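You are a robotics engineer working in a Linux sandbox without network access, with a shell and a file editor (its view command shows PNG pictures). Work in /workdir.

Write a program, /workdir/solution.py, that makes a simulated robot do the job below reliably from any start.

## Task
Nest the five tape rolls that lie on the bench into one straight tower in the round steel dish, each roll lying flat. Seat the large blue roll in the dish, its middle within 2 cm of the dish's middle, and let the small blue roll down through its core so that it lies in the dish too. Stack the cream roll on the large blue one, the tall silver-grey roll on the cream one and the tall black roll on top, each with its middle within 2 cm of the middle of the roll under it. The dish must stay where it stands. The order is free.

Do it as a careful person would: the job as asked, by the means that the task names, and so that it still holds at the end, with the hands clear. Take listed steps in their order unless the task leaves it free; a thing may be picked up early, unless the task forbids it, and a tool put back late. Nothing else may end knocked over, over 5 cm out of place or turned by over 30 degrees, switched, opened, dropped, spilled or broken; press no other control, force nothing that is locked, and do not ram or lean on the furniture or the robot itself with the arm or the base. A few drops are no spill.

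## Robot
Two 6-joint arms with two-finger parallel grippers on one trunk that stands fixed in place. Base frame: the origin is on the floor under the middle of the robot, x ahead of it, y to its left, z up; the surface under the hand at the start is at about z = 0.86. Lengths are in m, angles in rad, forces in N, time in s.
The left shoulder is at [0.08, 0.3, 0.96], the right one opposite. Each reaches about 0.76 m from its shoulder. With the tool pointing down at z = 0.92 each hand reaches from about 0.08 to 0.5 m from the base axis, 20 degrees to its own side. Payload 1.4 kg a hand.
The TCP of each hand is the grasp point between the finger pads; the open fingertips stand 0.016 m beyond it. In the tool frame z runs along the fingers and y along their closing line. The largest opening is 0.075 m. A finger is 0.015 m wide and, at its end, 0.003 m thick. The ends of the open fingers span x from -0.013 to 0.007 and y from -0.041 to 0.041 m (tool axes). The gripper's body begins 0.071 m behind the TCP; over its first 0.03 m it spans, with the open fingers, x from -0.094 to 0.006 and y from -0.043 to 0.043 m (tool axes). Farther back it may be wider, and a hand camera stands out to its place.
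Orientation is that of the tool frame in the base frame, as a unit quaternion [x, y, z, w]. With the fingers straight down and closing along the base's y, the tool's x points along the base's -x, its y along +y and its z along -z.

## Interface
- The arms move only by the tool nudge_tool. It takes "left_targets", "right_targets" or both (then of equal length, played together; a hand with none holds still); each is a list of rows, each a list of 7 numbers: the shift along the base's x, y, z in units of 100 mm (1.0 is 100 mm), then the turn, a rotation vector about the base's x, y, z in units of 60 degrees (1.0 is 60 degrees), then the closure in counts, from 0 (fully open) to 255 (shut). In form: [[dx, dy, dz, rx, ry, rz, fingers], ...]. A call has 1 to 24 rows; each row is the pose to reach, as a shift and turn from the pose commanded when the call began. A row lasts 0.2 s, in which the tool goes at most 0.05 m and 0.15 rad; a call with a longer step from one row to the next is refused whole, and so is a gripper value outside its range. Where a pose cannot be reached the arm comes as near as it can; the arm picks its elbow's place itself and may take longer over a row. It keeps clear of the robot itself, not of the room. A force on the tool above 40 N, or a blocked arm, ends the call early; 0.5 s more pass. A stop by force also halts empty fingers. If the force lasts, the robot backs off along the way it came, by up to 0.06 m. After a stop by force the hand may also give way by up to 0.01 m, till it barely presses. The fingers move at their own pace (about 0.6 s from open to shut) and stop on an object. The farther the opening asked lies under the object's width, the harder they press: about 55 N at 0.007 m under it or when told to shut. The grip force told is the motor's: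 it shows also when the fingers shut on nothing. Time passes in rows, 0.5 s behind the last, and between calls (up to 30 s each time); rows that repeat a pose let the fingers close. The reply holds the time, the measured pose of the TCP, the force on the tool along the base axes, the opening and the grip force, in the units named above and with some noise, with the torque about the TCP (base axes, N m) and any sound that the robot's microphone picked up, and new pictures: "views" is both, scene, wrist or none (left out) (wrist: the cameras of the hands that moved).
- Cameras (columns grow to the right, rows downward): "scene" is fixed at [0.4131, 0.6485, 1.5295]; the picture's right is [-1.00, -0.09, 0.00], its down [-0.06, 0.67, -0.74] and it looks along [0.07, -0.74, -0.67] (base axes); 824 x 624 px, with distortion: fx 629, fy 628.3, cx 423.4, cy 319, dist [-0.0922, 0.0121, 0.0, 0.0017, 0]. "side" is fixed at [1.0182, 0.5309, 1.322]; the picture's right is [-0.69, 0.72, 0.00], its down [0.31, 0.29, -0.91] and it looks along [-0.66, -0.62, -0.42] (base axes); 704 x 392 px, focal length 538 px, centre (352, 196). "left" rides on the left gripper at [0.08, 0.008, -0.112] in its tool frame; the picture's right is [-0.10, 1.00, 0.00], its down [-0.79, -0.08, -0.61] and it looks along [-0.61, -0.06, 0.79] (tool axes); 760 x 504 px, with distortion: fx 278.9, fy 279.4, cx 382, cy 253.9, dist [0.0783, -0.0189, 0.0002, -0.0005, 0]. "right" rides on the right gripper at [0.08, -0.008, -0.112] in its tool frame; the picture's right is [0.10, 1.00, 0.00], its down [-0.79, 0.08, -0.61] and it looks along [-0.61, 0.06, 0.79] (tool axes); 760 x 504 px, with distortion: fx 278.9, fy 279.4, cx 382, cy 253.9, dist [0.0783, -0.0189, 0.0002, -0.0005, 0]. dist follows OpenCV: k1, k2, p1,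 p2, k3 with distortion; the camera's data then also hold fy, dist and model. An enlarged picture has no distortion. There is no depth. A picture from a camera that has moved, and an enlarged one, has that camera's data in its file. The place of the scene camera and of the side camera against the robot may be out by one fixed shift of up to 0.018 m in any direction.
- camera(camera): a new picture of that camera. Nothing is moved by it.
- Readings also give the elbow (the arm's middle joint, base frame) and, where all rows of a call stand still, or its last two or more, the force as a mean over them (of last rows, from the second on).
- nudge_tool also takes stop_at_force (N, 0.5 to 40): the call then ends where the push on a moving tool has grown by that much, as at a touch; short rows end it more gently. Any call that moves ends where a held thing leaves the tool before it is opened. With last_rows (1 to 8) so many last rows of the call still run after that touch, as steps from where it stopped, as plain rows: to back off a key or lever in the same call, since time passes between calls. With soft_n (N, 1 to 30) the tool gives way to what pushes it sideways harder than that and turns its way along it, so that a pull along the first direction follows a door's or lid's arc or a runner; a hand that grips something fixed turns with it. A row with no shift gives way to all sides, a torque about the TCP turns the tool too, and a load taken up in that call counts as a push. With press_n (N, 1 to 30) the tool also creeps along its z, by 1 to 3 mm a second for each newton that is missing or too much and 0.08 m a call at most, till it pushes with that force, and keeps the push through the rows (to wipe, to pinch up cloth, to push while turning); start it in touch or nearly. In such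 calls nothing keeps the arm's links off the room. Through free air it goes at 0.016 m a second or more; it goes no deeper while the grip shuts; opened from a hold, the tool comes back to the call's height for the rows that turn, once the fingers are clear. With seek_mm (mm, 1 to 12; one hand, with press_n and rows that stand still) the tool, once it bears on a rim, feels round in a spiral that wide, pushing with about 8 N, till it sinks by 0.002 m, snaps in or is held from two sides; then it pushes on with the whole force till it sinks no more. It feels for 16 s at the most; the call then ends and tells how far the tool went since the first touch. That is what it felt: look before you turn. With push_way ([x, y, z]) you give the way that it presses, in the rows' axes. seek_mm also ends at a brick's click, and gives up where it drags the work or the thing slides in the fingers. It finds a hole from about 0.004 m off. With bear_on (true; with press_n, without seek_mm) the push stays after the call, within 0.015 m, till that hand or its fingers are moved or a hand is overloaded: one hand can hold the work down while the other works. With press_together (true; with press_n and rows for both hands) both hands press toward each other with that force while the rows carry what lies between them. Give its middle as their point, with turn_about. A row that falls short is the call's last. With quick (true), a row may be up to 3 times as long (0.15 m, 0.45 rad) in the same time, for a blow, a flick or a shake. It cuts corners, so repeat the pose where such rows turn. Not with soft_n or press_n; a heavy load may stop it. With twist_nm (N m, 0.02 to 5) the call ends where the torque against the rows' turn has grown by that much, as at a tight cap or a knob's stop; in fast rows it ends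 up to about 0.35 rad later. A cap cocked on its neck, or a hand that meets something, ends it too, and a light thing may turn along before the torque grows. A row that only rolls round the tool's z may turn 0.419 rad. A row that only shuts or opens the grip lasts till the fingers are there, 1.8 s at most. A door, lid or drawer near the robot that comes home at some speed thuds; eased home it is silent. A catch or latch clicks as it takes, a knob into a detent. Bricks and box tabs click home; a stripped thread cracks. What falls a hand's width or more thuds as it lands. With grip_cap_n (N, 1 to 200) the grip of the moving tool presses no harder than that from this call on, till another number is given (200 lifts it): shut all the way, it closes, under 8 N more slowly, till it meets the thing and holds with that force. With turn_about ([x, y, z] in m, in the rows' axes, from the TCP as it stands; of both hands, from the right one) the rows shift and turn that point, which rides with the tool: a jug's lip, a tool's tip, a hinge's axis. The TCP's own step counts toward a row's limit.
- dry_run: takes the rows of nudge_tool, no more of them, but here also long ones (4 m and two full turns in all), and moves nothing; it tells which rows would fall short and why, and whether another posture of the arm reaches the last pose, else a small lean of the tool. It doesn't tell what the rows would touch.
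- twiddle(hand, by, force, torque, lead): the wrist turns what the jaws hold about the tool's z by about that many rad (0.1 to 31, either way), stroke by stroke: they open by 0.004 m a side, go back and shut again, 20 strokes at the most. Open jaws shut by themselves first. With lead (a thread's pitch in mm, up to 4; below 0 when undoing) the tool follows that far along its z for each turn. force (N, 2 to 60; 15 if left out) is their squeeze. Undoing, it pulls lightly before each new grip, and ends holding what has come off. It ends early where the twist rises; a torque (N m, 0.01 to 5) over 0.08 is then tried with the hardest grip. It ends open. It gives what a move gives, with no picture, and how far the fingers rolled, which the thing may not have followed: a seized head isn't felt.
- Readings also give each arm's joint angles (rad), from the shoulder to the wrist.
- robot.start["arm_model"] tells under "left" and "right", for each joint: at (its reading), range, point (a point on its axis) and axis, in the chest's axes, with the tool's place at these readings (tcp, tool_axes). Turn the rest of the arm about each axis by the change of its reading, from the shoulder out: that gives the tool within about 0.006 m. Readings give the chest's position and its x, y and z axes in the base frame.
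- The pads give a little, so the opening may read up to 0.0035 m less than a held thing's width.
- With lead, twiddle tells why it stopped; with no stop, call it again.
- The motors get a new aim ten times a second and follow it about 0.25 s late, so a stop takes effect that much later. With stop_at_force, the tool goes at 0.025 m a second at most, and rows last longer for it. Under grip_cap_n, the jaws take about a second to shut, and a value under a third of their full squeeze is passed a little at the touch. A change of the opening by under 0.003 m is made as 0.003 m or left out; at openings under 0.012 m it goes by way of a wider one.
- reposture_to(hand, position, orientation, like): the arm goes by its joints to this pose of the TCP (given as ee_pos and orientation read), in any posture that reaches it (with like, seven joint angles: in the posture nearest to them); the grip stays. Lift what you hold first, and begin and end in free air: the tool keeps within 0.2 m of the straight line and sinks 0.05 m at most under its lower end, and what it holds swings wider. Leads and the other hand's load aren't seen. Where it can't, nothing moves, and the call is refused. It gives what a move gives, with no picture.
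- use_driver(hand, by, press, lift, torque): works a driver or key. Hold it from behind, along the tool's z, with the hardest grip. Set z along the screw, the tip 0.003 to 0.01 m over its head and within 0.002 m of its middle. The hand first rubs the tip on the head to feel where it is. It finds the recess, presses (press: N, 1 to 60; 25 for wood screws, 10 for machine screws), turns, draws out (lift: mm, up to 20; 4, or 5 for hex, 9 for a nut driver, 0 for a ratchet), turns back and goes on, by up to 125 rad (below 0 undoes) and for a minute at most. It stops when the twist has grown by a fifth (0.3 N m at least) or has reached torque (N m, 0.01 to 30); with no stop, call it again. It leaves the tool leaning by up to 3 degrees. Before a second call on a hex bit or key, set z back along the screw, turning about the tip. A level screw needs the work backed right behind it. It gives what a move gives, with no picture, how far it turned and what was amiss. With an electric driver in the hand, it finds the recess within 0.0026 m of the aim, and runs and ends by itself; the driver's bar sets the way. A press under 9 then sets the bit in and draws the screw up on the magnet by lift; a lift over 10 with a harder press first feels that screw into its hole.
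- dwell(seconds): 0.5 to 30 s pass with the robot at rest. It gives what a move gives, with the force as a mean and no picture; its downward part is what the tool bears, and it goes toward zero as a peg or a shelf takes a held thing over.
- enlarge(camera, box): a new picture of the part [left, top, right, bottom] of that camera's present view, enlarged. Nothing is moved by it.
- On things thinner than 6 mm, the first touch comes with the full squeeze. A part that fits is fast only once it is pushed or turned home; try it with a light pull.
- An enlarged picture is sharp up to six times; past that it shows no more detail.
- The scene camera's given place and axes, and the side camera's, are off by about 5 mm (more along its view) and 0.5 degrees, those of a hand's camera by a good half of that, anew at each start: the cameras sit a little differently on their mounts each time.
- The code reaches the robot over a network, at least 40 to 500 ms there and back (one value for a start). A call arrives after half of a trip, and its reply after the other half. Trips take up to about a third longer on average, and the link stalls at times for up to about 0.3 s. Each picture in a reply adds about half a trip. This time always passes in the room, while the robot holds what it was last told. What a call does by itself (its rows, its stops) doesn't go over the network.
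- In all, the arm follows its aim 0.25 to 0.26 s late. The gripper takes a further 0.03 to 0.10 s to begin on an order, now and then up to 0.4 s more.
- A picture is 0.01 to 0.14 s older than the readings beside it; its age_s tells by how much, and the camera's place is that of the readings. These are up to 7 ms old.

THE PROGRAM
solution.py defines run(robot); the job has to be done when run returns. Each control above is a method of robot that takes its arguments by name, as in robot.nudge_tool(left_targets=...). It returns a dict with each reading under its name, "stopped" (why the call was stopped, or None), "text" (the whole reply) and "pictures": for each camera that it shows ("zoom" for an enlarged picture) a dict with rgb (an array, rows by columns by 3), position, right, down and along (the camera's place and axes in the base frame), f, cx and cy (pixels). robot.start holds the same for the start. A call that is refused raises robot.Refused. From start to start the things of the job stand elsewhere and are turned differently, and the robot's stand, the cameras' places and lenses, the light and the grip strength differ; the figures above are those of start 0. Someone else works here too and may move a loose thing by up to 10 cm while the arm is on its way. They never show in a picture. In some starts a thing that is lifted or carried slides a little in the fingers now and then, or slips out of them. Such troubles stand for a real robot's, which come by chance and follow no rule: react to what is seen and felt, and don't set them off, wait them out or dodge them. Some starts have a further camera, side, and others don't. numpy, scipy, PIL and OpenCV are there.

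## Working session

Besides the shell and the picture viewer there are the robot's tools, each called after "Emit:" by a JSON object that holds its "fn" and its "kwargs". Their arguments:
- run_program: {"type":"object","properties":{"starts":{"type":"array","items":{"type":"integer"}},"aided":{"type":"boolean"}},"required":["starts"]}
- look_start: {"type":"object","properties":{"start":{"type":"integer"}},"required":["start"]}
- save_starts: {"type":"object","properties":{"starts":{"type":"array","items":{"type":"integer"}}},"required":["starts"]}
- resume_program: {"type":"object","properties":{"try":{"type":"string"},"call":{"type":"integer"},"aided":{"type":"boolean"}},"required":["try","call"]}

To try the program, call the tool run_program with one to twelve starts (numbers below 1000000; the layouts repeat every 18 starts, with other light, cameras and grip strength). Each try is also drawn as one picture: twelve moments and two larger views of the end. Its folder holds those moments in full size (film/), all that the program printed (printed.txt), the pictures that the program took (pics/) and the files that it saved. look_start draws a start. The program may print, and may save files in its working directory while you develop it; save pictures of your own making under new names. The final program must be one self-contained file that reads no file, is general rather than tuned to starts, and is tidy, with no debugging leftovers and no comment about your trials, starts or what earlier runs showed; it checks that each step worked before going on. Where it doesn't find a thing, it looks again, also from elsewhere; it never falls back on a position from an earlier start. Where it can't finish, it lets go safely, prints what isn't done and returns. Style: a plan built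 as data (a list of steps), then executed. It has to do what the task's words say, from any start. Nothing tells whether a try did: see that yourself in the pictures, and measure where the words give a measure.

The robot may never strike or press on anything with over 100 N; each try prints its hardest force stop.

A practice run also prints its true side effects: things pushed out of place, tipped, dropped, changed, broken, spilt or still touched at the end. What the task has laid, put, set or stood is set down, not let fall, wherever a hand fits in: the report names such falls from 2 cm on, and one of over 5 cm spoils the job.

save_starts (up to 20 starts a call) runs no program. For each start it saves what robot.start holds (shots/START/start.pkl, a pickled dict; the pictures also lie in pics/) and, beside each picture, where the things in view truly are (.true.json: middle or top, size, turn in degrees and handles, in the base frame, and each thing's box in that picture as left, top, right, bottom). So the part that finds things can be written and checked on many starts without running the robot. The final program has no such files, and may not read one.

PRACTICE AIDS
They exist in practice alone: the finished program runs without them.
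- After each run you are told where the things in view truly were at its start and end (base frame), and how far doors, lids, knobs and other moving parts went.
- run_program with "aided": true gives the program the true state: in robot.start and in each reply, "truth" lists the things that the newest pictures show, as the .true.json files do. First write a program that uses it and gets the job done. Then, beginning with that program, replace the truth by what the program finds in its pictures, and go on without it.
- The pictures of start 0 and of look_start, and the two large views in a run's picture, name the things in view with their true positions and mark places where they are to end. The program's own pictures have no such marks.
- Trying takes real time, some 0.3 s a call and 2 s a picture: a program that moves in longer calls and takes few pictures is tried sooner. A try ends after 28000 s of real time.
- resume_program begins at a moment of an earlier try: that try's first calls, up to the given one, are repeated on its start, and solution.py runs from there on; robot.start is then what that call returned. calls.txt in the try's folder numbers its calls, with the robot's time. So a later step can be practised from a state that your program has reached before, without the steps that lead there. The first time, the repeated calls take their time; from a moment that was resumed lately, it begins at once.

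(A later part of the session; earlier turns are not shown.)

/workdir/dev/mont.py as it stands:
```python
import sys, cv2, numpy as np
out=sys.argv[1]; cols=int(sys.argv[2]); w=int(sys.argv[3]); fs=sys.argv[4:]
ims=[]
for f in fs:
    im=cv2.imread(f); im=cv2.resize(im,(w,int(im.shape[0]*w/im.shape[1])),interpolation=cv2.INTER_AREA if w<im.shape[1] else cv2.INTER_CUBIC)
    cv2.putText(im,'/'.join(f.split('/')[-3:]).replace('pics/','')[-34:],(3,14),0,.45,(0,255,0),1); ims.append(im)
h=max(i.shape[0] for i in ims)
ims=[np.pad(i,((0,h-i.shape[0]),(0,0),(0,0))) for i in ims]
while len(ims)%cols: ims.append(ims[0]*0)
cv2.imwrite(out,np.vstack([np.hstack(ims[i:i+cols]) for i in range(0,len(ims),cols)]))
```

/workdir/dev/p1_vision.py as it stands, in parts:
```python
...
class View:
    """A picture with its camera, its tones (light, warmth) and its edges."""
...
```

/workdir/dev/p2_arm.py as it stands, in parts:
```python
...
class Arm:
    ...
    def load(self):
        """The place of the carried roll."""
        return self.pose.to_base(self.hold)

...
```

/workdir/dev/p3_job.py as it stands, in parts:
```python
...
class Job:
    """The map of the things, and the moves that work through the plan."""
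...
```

View /tmp/m.png

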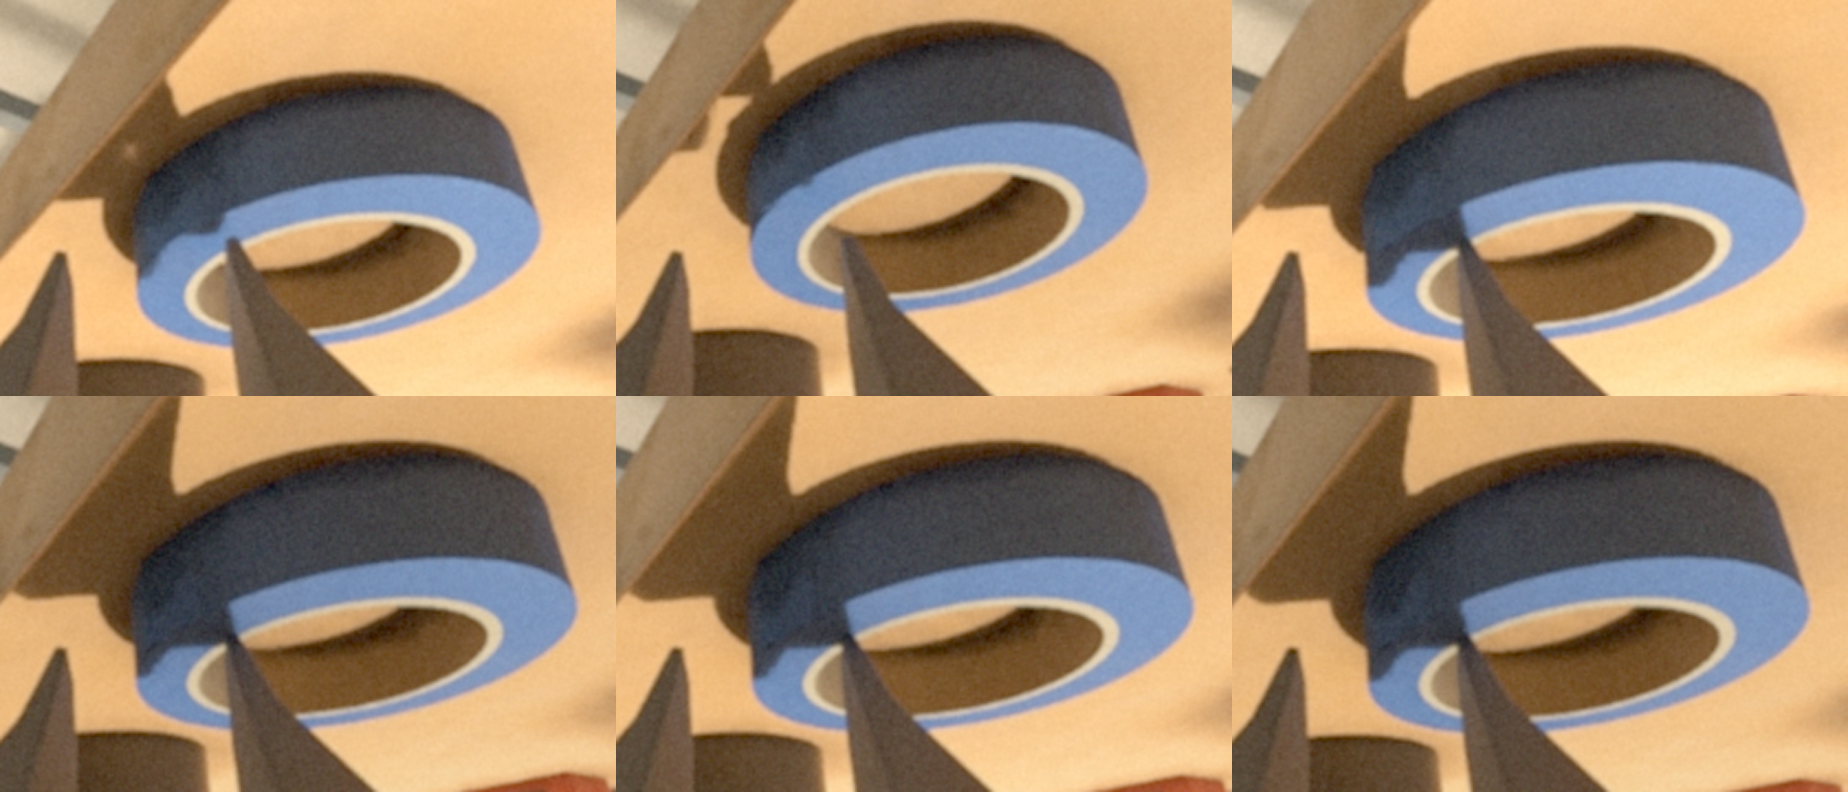

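```bash
cd /workdir; awk '$1>=80 && $1<=107' runs/007_start1/log.txt | cut -c1-185; python3 dev/mont.py /tmp/m.png 4 480 runs/007_start1/fits/0{71,73,74,75,76,78,80,82}.jpg
```

```text
80   move r 7 ask [25 5 -35] got [22 9 -35] z922 F6 gap 33.9/140  
80   fit#57 small e0.81 c1.0 m5.0 OK d [5 -3 -1] ax [0.9 0.2] err [11 -20 -1] T[635 -40 878] t0
81   move r 4 ask [8 -7 -1] got [10 -5 3] z925 F8 gap 33.9/140  
81   fit#58 small e0.82 c1.0 m5.1 OK d [-1 -1 1] ax [-0.5 -0.6] err [11 -21 -0] T[635 -40 878] t0
82   move r 6 ask [-4 -3 -31] got [-2 -3 -27] z898 F2 gap 33.9/140  
82   fit#59 small e0.76 c1.0 m3.3 OK d [1 2 -1] ax [0.3 0.3] err [12 -19 -1] T[635 -40 878] t0
83   move r 4 ask [-1 2 -4] got [-1 1 -8] z890 F6 gap 33.9/140  
83   fit#60 small e0.79 c1.0 m2.3 OK d [-0 1 -0] ax [0.1 0.2] err [12 -18 -1] T[635 -40 878] t0
84   move r 4 ask [0 3 3] got [1 2 1] z891 F6 gap 33.9/140  
84   fit#61 small e0.79 c1.0 m2.2 OK d [-1 2 0] ax [-0.1  0. ] err [11 -17 -0] T[635 -40 878] t0
85   move r 5 ask [0 0 0] got [1 0 2] z893 F6 gap 16.8/255  
86   move r 7 ask [0 0 40] got [-3 -2 18] z910 F3 gap 16.8/255  
86   fit#62 small e0.81 c1.0 m2.2 OK d [4 -4 1] ax [0.6 0.1] err [12 -18 -1] T[635 -45 896] t1 hold [-3 -25 5] [48.2 -0.1]
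86 PUT right small
87   move r 4 ask [0 0 13] got [0 -0 13] z923 F3 gap 16.8/255  
88   move r 17 ask [-133 204 43] got [-130 204 64] z986 F9 gap 16.8/255  
88   fit#63 small e0.82 c1.0 m3.6 OK d [0 0 -0] ax [-1.3 -2.9] err [11 -11 4] T[515 166 968] t2 hold [-3 -25 6] [47.3 -0.1]
88   fit#64 large* e0.91 c1.0 m5.8 OK d [6 -4 5] ax [-1.2 -0.5] err [9 -13 5] T[519 164 898] t0
88 LET_DOWN right  1.038 large 0.025
89   move r 7 ask [3 -6 -28] got [-1 -4 -33] z954 F3 gap 16.8/255  
89   fit#65 small e0.79 c1.0 m3.3 OK d [-1 -1 0] ax [0.9 1. ] err [7 -9 -2] T[513 163 936] t1 hold [-2 -25 5] [47.8  0. ]
89   fit#66 large* e0.91 c1.0 m4.1 OK d [2 -0 -0] ax [-0.  -0.1] err [5 -10 -1] T[519 164 898] t0
90   move r 4 ask [6 -1 -0] got [5 -1 -7] z946 F3 gap 16.8/255  
90   fit#67 small e0.80 c1.0 m3.4 OK d [-0 0 -1] ax [0.4 1. ] err [6 -10 -2] T[517 163 928] t1 hold [-2 -25 5] [48.   0.3]
90   fit#68 large* e0.91 c1.0 m3.7 OK d [2 -1 0] ax [-0.   0.2] err [5 -11 -0] T[519 164 898] t0
91   move r 4 ask [3 -2 -0] got [3 -2 -3] z943 F6 gap 16.8/255  
91   fit#69 small e0.76 c1.0 m3.1 OK d [-0 -1 0] ax [-0.2  0.3] err [4 -10 -1] T[520 162 924] t0
91   fit#70 small e0.76 c1.0 m3.0 OK d [-1 -2 0] ax [0.  0.4] err [4 -10 -1] T[520 162 924] t0 hold [-1 -25 4] [47.8  0.4]
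91   fit#71 large* e0.91 c1.0 m3.5 OK d [0 -0 0] ax [-0.  0.] err [4 -10 -0] T[519 164 898] t0
92   move r 5 ask [1 1 -13] got [1 0 -14] z929 F7 gap 16.8/255  
92   fit#72 small* e0.79 c1.0 m1.1 OK d [0 1 -0] ax [0.2 0.1] err [4 -9 -1] T[521 162 910] t0 hold [-2 -25 5] [48.1 -0. ]
93   move r 5 ask [-1 -0 -13] got [-0 0 -11] z918 F7 gap 16.8/255  
93   fit#73 small* e0.80 c1.0 m1.2 OK d [-0 -0 -0] ax [ 0.6 -0. ] err [4 -8 -2] T[521 161 900] t1 hold [-1 -25 4] [48.3 -0.4]
94   move r 5 ask [-1 0 -9] got [1 1 -6] z913 F8 gap 16.5/255  
94   fit#74 small* e0.77 c1.0 m2.3 OK d [3 -5 5] ax [-2.4 -1.9] err [6 -14 3] T[523 162 894] t2
94   fit#75 small* e0.79 c1.0 m3.1 OK d [3 -19 4] ax [-5.   0.6] err [6 -27 2] T[523 162 894] t2 hold [5 -37 -9] [47.2  4.3]
95   move r 6 ask [-5 18 -4] got [-2 14 6] z918 F9 gap 16.5/255  
95   fit#76 small* e0.81 c1.0 m3.1 OK d [-3 4 -3] ax [-0.4 -0.3] err [2 -21 -2] T[523 173 900] t3 hold [7 -33 -5] [47.5  3.6]
96   move r 4 ask [-0 0 -7] got [-1 1 -4] z914 F3 gap 16.5/255  
96   fit#77 small* e0.78 c1.0 m3.0 OK d [-0 -2 -8] ax [2.7 2.9] err [2 -22 -11] T[522 174 896] t4
96   fit#78 small* e0.79 c1.0 m3.3 OK d [11 2 -10] ax [0.4 5.4] err [13 -19 -13] T[522 174 896] t4 hold [13 -34 -1] [51.5  2.8]
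96 RELEASE right 0.007
97   move r 5 ask [0 0 0] got [1 -1 0] z914 F9 gap 23.5/175  
98   move r 9 ask [-1 -1 42] got [-0 -0 43] z957 F7 gap 23.5/175  
99   move r 5 ask [-6 -8 18] got [-7 -7 4] z961 F3 gap 23.5/175  
99   fit#79 small* e0.00 c0.0 m-0.0 NO d [0 0 0] ax [0. 0.] err [4 -19 -8] T[520 171 892] t0
99 TROUBLE the small blue roll isn't where it was put
99 CLEAR_HANDS
100   move r 24 ask [-217 -417 0] got [-218 -412 9] z970 F2 gap 23.5/175  
101   move r 7 ask [-27 -52 27] got [-30 -55 23] z992 F2 gap 23.5/175  
101 SURVEY
103   fit#80 dish* e0.93 c0.6 m1.8 OK d [-5 8 -5] ax [-0.   0.2] err [1 -2 -5] T[518 164 902] t0
104   fit#81 silve e0.95 c1.0 m7.8 OK d [-1 3 -2] ax [0.  0.3] err [7 -9 -2] T[610 380 908] t0
105   fit#82 black e0.95 c1.0 m8.7 OK d [1 -1 2] ax [0.1 0.4] err [1 -9 2] T[517 -343 908] t0
106   fit#83 large* e0.96 c1.0 m6.2 OK d [-1 1 4] ax [-0.   0.2] err [8 -13 4] T[514 168 898] t0
107   fit#84 cream e0.91 c1.0 m6.4 OK d [-1 1 -1] ax [-0.   0.1] err [7 -9 -0] T[475 326 884] t0
107    -> {'dish': '[524 154 902]', 'silve': '[618 368 908]', 'black': '[517 -351 908]', 'large': '[522 154 898]', 'cream': '[483 316 885]', 'small': '[524 152 885]'}
107 SET_ASIDE large
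107 CHOOSE_HOLD large  
107    -> left pitch 30 hold [-3 -46 3]
107 PICK left large 
```

View /tmp/m.png

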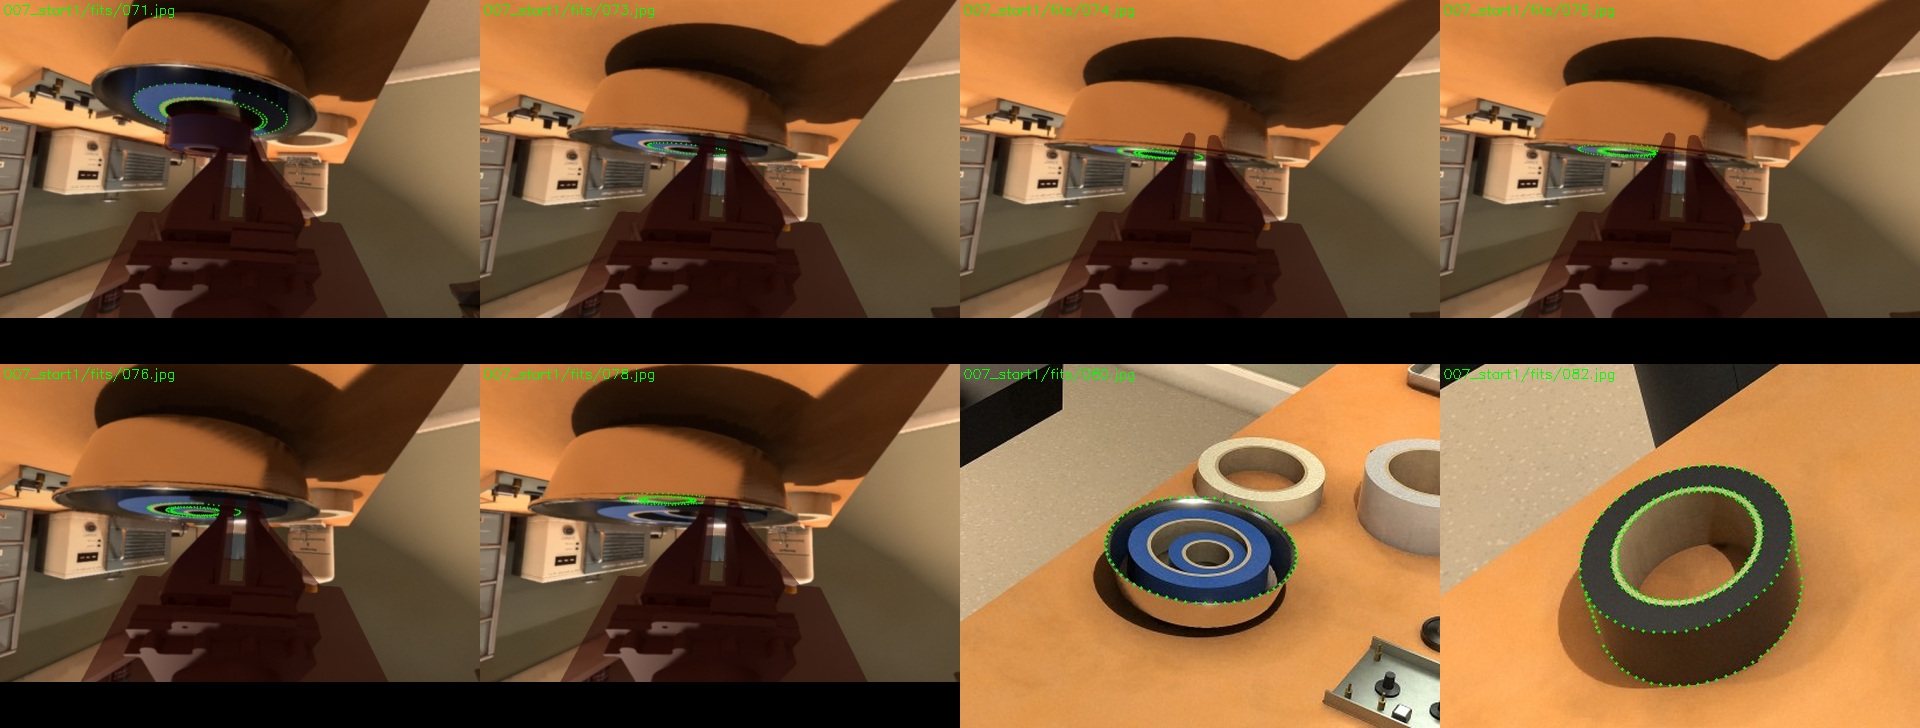

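```bash
cd /workdir; awk '($1>=254 && $1<=257) || ($1>=272 && $1<=297)' runs/007_start1/log.txt | cut -c1-185; python3 dev/mont.py /tmp/m.png 3 600 runs/007_start1/fits/{218,219,220,226,228,229}.jpg
```

```text
254   move l 5 ask [0 0 0] got [0 -0 0] z891 F6 gap 20.9/255  
255   move l 7 ask [0 0 40] got [-7 -1 27] z918 F7 gap 20.9/255  
255   fit#217 silve e0.87 c0.8 m5.0 OK d [2 -0 0] ax [2.3 0.2] err [10 -24 -2] T[604 380 933] t2 hold [-8 48 -5] [34.6 -0.3]
255 PUT left silve
256   move l 4 ask [0 0 9] got [0 0 9] z926 F5 gap 20.9/255  
257   move l 16 ask [-98 -198 66] got [-96 -197 58] z984 F5 gap 20.9/255  
257   fit#218 silve e0.82 c0.7 m4.1 OK d [-0 -0 -0] ax [ 1.3 -0.2] err [10 -17 -2] T[516 173 1000] t2 hold [-8 48 -4] [34.5 -0.1]
257   fit#219 cream e0.82 c1.0 m1.2 OK d [4 -1 21] ax [ 0.6 -0.5] err [12 -16 21] T[516 171 924] t0
257 LET_DOWN left  -0.3018 cream 0.0
272   move r 4 ask [-5 -2 -8] got [-4 -3 -9] z908 F2 gap 39.7/121  
272   fit#229 black e0.90 c1.0 m3.0 OK d [0 0 -0] ax [0.1 0. ] err [-1 -21 -7] T[518 -344 908] t0
273   move r 5 ask [0 0 0] got [0 1 0] z908 F3 gap 26.1/255  
273 TROUBLE the fingers missed the wall of the black roll
273 CLEAR_HANDS
274   move r 5 ask [0 0 0] got [-1 -1 -1] z907 F2 gap 38.0/125  
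275   move r 6 ask [0 0 80] got [-2 1 67] z975 F2 gap 38.0/125  
276   move r 19 ask [-265 110 13] got [-264 107 19] z994 F3 gap 38.0/125  
276 SURVEY
278   fit#230 dish* e0.93 c0.5 m1.1 OK d [-2 3 -3] ax [-0.  0.] err [4 -5 -3] T[516 168 902] t0
279   fit#231 silve e0.94 c1.0 m7.5 OK d [0 -0 0] ax [-0.   0.3] err [6 -9 0] T[515 170 972] t0
280   fit#232 black e0.94 c1.0 m8.7 OK d [4 8 9] ax [0.  0.4] err [1 -9 2] T[519 -348 908] t0
280    -> {'dish': '[522 160 902]', 'silve': '[521 161 972]', 'cream': '[521 162 923]', 'black': '[519 -356 908]', 'large': '[520 161 898]', 'small': '[521 170 896]'}
280 CHOOSE_HOLD black  
280    -> right pitch 60 hold [-5 -44 -10]
280 PICK right black 
281   move r 5 ask [0 0 0] got [0 0 0] z994 F1 gap 38.0/121  
282   move r 17 ask [254 -8 -18] got [251 -6 -14] z980 F2 gap 38.0/121  
282   fit#233 black e0.90 c1.0 m6.3 OK d [1 -8 -9] ax [-0.1 -1.3] err [1 -16 -9] T[519 -348 908] t0
283   move r 7 ask [29 -14 -33] got [28 -14 -37] z943 F4 gap 38.0/121  
283   fit#234 black e0.87 c1.0 m3.4 OK d [-0 -2 0] ax [-0.2  0.1] err [1 -19 -8] T[519 -348 908] t0
284   move r 6 ask [1 -2 -35] got [5 -3 -28] z915 F3 gap 38.0/121  
284   fit#235 black e0.93 c1.0 m3.4 OK d [-1 -0 0] ax [0.1 0. ] err [0 -19 -7] T[519 -348 908] t0
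285   move r 4 ask [-5 1 -7] got [-4 1 -6] z909 F2 gap 38.0/121  
285   fit#236 black e0.91 c1.0 m3.0 OK d [0 0 -0] ax [ 0.1 -0. ] err [0 -18 -8] T[519 -348 908] t0
286   move r 5 ask [0 0 0] got [1 1 2] z911 F3 gap 24.4/255  
287   move r 7 ask [0 0 40] got [-15 0 7] z918 F5 gap 22.3/255  
287   fit#237 black e0.82 c1.0 m2.4 OK d [6 -5 -1] ax [ 0.4 -0.6] err [2 -20 -7] T[510 -352 915] t1 hold [-6 -49 -5] [56.  -0.7]
287 PUT right black
287 TROUBLE the black roll can't be seated as it is held
287 CLEAR_HANDS
287 PUT_DOWN right 
288   move r 6 ask [0 0 30] got [2 0 29] z947 F5 gap 22.3/255  
289   move r 5 ask [7 5 5] got [7 4 11] z959 F4 gap 22.3/255  
289   fit#238 black e0.90 c1.0 m2.9 OK d [0 -1 0] ax [-0.8  0. ] err [2 -17 -7] T[518 -351 957] t1 hold [-7 -49 -5] [56.  -0.8]
289 LET_DOWN right  -0.1439
290   move r 5 ask [0 2 -13] got [1 1 -7] z951 F3 gap 22.3/255  
290   fit#239 black e0.88 c1.0 m2.8 OK d [-0 0 -0] ax [-0.3 -0.2] err [2 -17 -7] T[518 -350 949] t0 hold [-6 -49 -5] [55.9 -0.8]
291   move r 5 ask [-1 0 -13] got [0 1 -11] z940 F0 gap 22.3/255  
291   fit#240 black e0.91 c1.0 m3.0 OK d [0 0 0] ax [-0.2 -0. ] err [2 -17 -8] T[519 -349 939] t0 hold [-7 -49 -5] [55.9 -0.7]
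292   move r 5 ask [-1 -1 -13] got [-1 -0 -13] z928 F0 gap 22.3/255  
292   fit#241 black e0.90 c1.0 m3.0 OK d [0 0 -0] ax [-0.1  0.1] err [2 -17 -8] T[518 -349 926] t0 hold [-6 -49 -5] [56.  -0.7]
293   move r 5 ask [-1 -1 -13] got [-1 -0 -12] z916 F2 gap 22.3/255  
293   fit#242 black e0.80 c1.0 m2.3 OK d [-1 -0 -0] ax [-0.2  0. ] err [1 -18 -8] T[517 -348 914] t0 hold [-6 -49 -5] [55.9 -0.7]
293 RELEASE right 0.014
294   move r 5 ask [0 0 0] got [5 -0 6] z921 F2 gap 36.5/132  
295   move r 10 ask [0 0 53] got [3 -0 50] z972 F3 gap 36.5/132  
296   move r 5 ask [-11 1 21] got [-9 1 21] z993 F3 gap 36.5/132  
296   fit#243 black e0.95 c1.0 m5.6 OK d [2 1 -6] ax [-0.1 -0.2] err [2 -17 -7] T[518 -348 908] t0
297   move r 18 ask [-274 18 -5] got [-272 16 4] z997 F2 gap 36.5/132  
297 SURVEY
```

View /tmp/m.png

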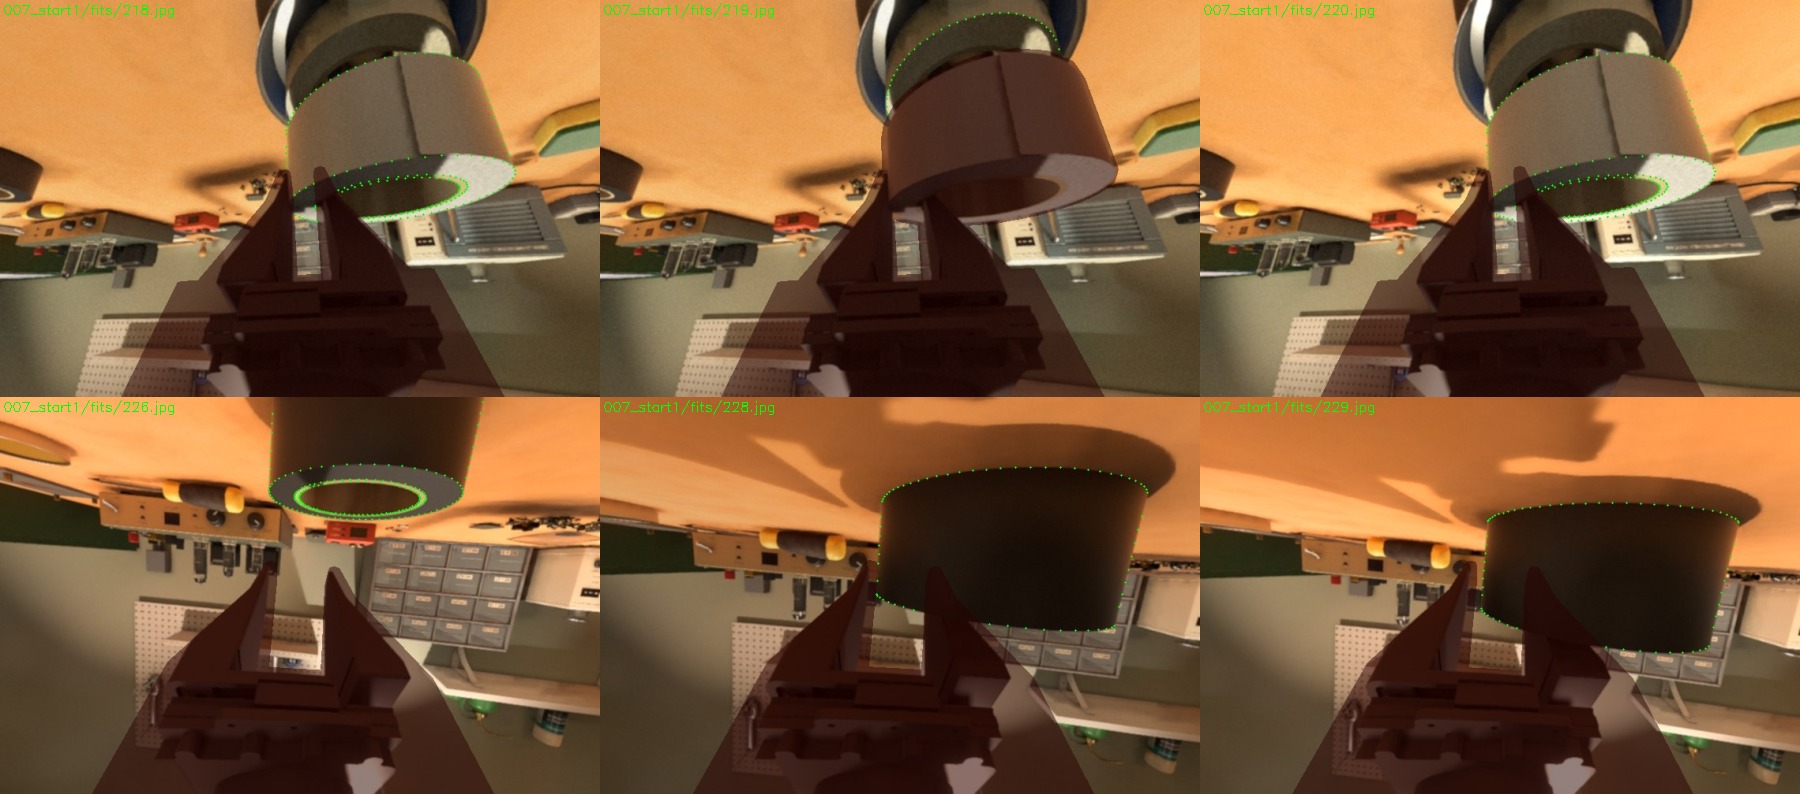

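```bash
cd /workdir; cat dev/t_plan.py; cat dev/build.sh; cat > dev/t_pitch.py <<'E'
import sys; sys.path.insert(0,'/workdir')
exec(open('/workdir/dev/p1_vision.py').read()+open('/workdir/dev/p2_arm.py').read()+open('/workdir/dev/p3_job.py').read())
import pickle
class R: pass
for s in range(18):
    r=R(); r.start=pickle.load(open(f'/workdir/shots/{s}/start.pkl','rb'))
    j=Job(r); v=View(r.start['pictures']['scene'])
    import json,glob
    T={}
    for f in glob.glob(f'/workdir/shots/{s}/pics/*.true.json'):
        d=json.load(open(f)); d=d['things'] if isinstance(d,dict) and 'things' in d else d
        for t in d:
            if t['name'] in('masking tape','screw dish','insulating tape','duct tape'): T[tuple(np.round(t['centre'],3))]=t['name']
    print(s, sorted((n[:4],float(c[0]),float(c[1])) for c,n in T.items()), 'side' in r.start['pictures'], np.round(r.start['chest position'],3))
E
python3 dev/t_pitch.py
```

```text
exec(open('dev/p1_vision.py').read()+open('dev/p2_arm.py').read()+open('dev/p3_job.py').read())
import pickle,json,time,types
order=[BLUE,DISH,SMALL,CREAM,GREY,BLACK]
for s in range(18):
    d=pickle.load(open(f'shots/{s}/start.pkl','rb')); T=json.load(open(f'shots/{s}/pics/000_scene.true.json'))['things']
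    j=Job(types.SimpleNamespace(start=d)); j.places={sh:lying_at(sh,np.array(t['centre'])) for sh,t in zip(order,T)}
    line='%2d'%s; t0=time.time()
    for st in PLAN:
        goal=seat(st,j.places[st.base]); arm,hold=j.choose_hold(st.roll,goal,j.arms)
        r=[j.approach(arm,st.roll,hold,p) for p in (j.places[st.roll],goal)]
        line+=' | %s %2.0f %+d %3.0f(%+3.0f) %3.0f(%+3.0f)'%(arm.name[0],np.degrees(np.arccos(-hold.axis[2])),np.sign(hold.top[1]),r[0][0]*1e3,np.degrees(r[0][1]-arm.heading(j.places[st.roll].top)),r[1][0]*1e3,np.degrees(r[1][1]-arm.heading(goal.top)))
        j.places[st.roll]=goal
    print(line,'%.1f'%(time.time()-t0))
#!/bin/bash
cd /workdir
if [ "$1" = final ]; then cat dev/p1_vision.py dev/p2_arm.py dev/p3_job.py > solution.py
else cat dev/p1_vision.py dev/p2_arm.py dev/p3_job.py dev/p4_debug.py > solution.py; fi
python3 -c "import ast;ast.parse(open('solution.py').read())"; wc -l solution.py
0 [('duct', 0.542, -0.375), ('duct', 0.61, 0.28), ('insu', 0.649, -0.248), ('mask', 0.466, 0.264), ('mask', 0.469, -0.22), ('scre', 0.529, 0.066)] True [-0.   -0.    0.96]
1 [('duct', 0.517, -0.343), ('duct', 0.61, 0.38), ('insu', 0.618, -0.034), ('mask', 0.475, 0.326), ('mask', 0.477, -0.072), ('scre', 0.518, 0.163)] True [0.   0.   0.96]
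2 [('duct', 0.61, 0.33), ('duct', 0.672, -0.35), ('insu', 0.662, -0.19), ('mask', 0.468, 0.245), ('mask', 0.484, -0.099), ('scre', 0.54, 0.05)] True [0.   0.   0.96]
3 [('duct', 0.592, -0.315), ('duct', 0.66, 0.33), ('insu', 0.666, -0.198), ('mask', 0.502, 0.315), ('mask', 0.511, -0.157), ('scre', 0.542, 0.09)] True [-0.    0.    0.96]
4 [('duct', 0.457, 0.416), ('duct', 0.568, -0.252), ('insu', 0.553, -0.097), ('mask', 0.36, -0.114), ('mask', 0.415, 0.254), ('scre', 0.44, 0.05)] True [-0.   -0.    0.96]
5 [('duct', 0.52, -0.422), ('duct', 0.531, 0.319), ('insu', 0.642, -0.148), ('mask', 0.456, -0.261), ('mask', 0.513, 0.173), ('scre', 0.539, 0.015)] True [-0.   -0.    0.96]
6 [('duct', 0.605, -0.323), ('duct', 0.61, 0.38), ('insu', 0.496, -0.026), ('mask', 0.448, -0.143), ('mask', 0.455, 0.336), ('scre', 0.511, 0.123)] True [ 0.   -0.    0.96]
7 [('duct', 0.526, 0.374), ('duct', 0.674, -0.29), ('insu', 0.595, -0.153), ('mask', 0.471, 0.188), ('mask', 0.484, -0.289), ('scre', 0.497, -0.024)] True [-0.   -0.    0.96]
8 [('duct', 0.503, 0.357), ('duct', 0.642, -0.431), ('insu', 0.623, -0.195), ('mask', 0.455, -0.183), ('mask', 0.468, 0.207), ('scre', 0.513, -0.001)] True [-0.    0.    0.96]
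9 [('duct', 0.48, 0.38), ('duct', 0.597, -0.354), ('insu', 0.546, -0.22), ('mask', 0.395, -0.149), ('mask', 0.473, 0.23), ('scre', 0.495, 0.034)] True [-0.    0.    0.96]
10 [('duct', 0.586, 0.444), ('duct', 0.677, -0.234), ('insu', 0.635, -0.096), ('mask', 0.449, 0.285), ('mask', 0.486, -0.16), ('scre', 0.543, 0.119)] True [ 0.   -0.    0.96]
11 [('duct', 0.587, -0.385), ('duct', 0.61, 0.28), ('insu', 0.667, -0.257), ('mask', 0.455, 0.174), ('mask', 0.476, -0.229), ('scre', 0.529, -0.044)] True [-0.   -0.    0.96]
12 [('duct', 0.508, 0.453), ('duct', 0.581, -0.288), ('insu', 0.62, -0.166), ('mask', 0.419, 0.242), ('mask', 0.471, -0.117), ('scre', 0.422, 0.072)] True [0.   0.   0.96]
13 [('duct', 0.438, 0.394), ('duct', 0.565, -0.37), ('insu', 0.594, -0.195), ('mask', 0.36, 0.24), ('mask', 0.459, -0.126), ('scre', 0.411, 0.07)] True [ 0.   -0.    0.96]
14 [('duct', 0.66, 0.33), ('duct', 0.713, -0.306), ('insu', 0.693, -0.155), ('mask', 0.508, 0.271), ('mask', 0.523, -0.142), ('scre', 0.564, 0.087)] True [ 0.   -0.    0.96]
15 [('duct', 0.548, 0.342), ('duct', 0.684, -0.396), ('insu', 0.644, -0.048), ('mask', 0.482, 0.179), ('mask', 0.491, -0.175), ('scre', 0.471, 0.006)] True [-0.   -0.    0.96]
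16 [('duct', 0.478, 0.393), ('duct', 0.568, -0.261), ('insu', 0.483, -0.085), ('mask', 0.4, 0.23), ('mask', 0.405, -0.255), ('scre', 0.413, 0.069)] True [-0.    0.    0.96]
17 [('duct', 0.61, 0.28), ('duct', 0.62, -0.343), ('insu', 0.643, -0.167), ('mask', 0.462, -0.255), ('mask', 0.464, 0.214), ('scre', 0.491, 0.01)] True [ 0.   -0.    0.96]
```

```bash
cd /workdir; python3 dev/t_plan.py
```

```text
 0 | r 40 -1  11( +0)   3( +0) | r 40 -1   9( +0)  -1( +0) | l 30 -1  11( +0)   5( +0) | l 30 -1  14( +0)  14(+15) | r 50 -1  14( +0)  14(+15) 1.8
 1 | l 30 -1  11( +0)   3( +0) | l 50 +1   9( +0)  -2( +0) | l 30 +1  11( +0)   5( +0) | l 30 -1  14(+15)  14( +0) | r 60 -1  14( +0)   9(+15) 2.2
 2 | l 35 +1  11( +0)   3( +0) | r 40 -1   9(+15)  -1( +0) | l 30 -1  11( +0)   5( +0) | l 35 -1  14( +0)  14( +0) | r 50 -1  14( +0)  14(+15) 2.3
 3 | r 45 +1  11( +0)   3( +0) | r 45 -1   9( +0)  -1( +0) | l 30 -1  11( +0)   5( +0) | l 40 -1  14(+15)  14( +0) | r 55 -1  14( +0)  14(+15) 2.3
 4 | r 30 +1  11( +0)   3( +0) | r 30 +1   9( +0)  -1( +0) | l 30 -1  11( +0)   5( +0) | l 30 -1  14( +0)  14( +0) | r 35 -1  14( +0)  14(+15) 2.5
 5 | r 35 +1  11( +0)   3( +0) | r 40 -1   9( +0)  -1( +0) | l 35 +1  11( +0)   5( +0) | l 40 -1  14( +0)  14( +0) | r 45 -1  14( +0)  13(+15) 2.3
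 6 | l 35 -1  11(+15)   3( +0) | l 30 +1   9( +0)  -1( +0) | l 30 +1  11( +0)   5( +0) | l 30 -1  14(+15)  14( +0) | r 55 -1  14( +0)  14(+15) 2.4
 7 | r 30 -1  11( +0)   3( +0) | r 30 -1   9( +0)  -1( +0) | l 30 -1  11( +0)   5(+15) | l 35 -1  14( +0)  14(+15) | r 45 -1  14( +0)  14( +0) 2.4
 8 | r 30 -1  11( +0)   3( +0) | r 35 +1   9( +0)  -1( +0) | l 30 -1  11( +0)   5(+15) | l 35 -1  14( +0)  14(+15) | r 40 -1  14( +0)  14(+15) 2.4
 9 | r 30 +1  11( +0)   3( +0) | r 30 -1   9( +0)  -1( +0) | l 30 +1  11( +0)   5( +0) | l 30 -1  14( +0)  14( +0) | r 45 -1  14( +0)  14( +0) 2.4
10 | l 45 +1  11( +0)   3( +0) | r 50 -1   9( +0)  -2( +0) | l 30 +1  11( +0)   5( +0) | l 30 -1  14( +0)  14( +0) | r 60 -1  14( +0)  14(+15) 2.2
11 | r 30 -1  11( +0)   3( +0) | r 40 -1   9( +0)  -1( +0) | l 40 -1  11( +0)   5( +0) | l 45 -1  14( +0)  14( +0) | r 40 -1  14( +0)  14( +0) 2.3
12 | r 30 -1  11( +0)   3( +0) | r 35 -1   9( +0)  -1( +0) | l 30 +1  11( +0)   5( +0) | l 30 -1  14( +0)  14( +0) | r 35 -1  14( +0)  14(+15) 2.1
13 | r 30 -1  11( +0)   3( +0) | r 30 +1   9( +0)  -1( +0) | l 30 +1  11( +0)   5( +0) | l 30 -1  14( +0)  14( +0) | r 35 -1  14( +0)  14(+15) 1.5
14 | r 45 -1  11( +0)   1(+15) | r 50 -1   9( +0)  -2( +0) | l 30 -1  11( +0)   5(+15) | l 40 -1  14(+15)  14( +0) | r 60 -1  14( +0)  14(+15) 1.3
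15 | r 30 +1  11( +0)   3( +0) | r 45 -1   8(+15)  -1( +0) | l 30 +1  11( +0)   5( +0) | l 30 -1  14( +0)  14( +0) | r 50 -1  14( +0)  14( +0) 1.2
16 | r 30 -1  11( +0)   3( +0) | r 30 +1   9( +0)  -1( +0) | l 30 +1  11( +0)   5( +0) | l 30 -1  14( +0)  14( +0) | r 35 -1  14( +0)  14(+15) 1.6
17 | r 30 +1  11( +0)   3( +0) | r 40 -1   9( +0)  -1( +0) | l 30 -1  11( +0)   5( +0) | l 30 -1  14( +0)  14(+15) | r 40 -1  14( +0)  14( +0) 1.3
```

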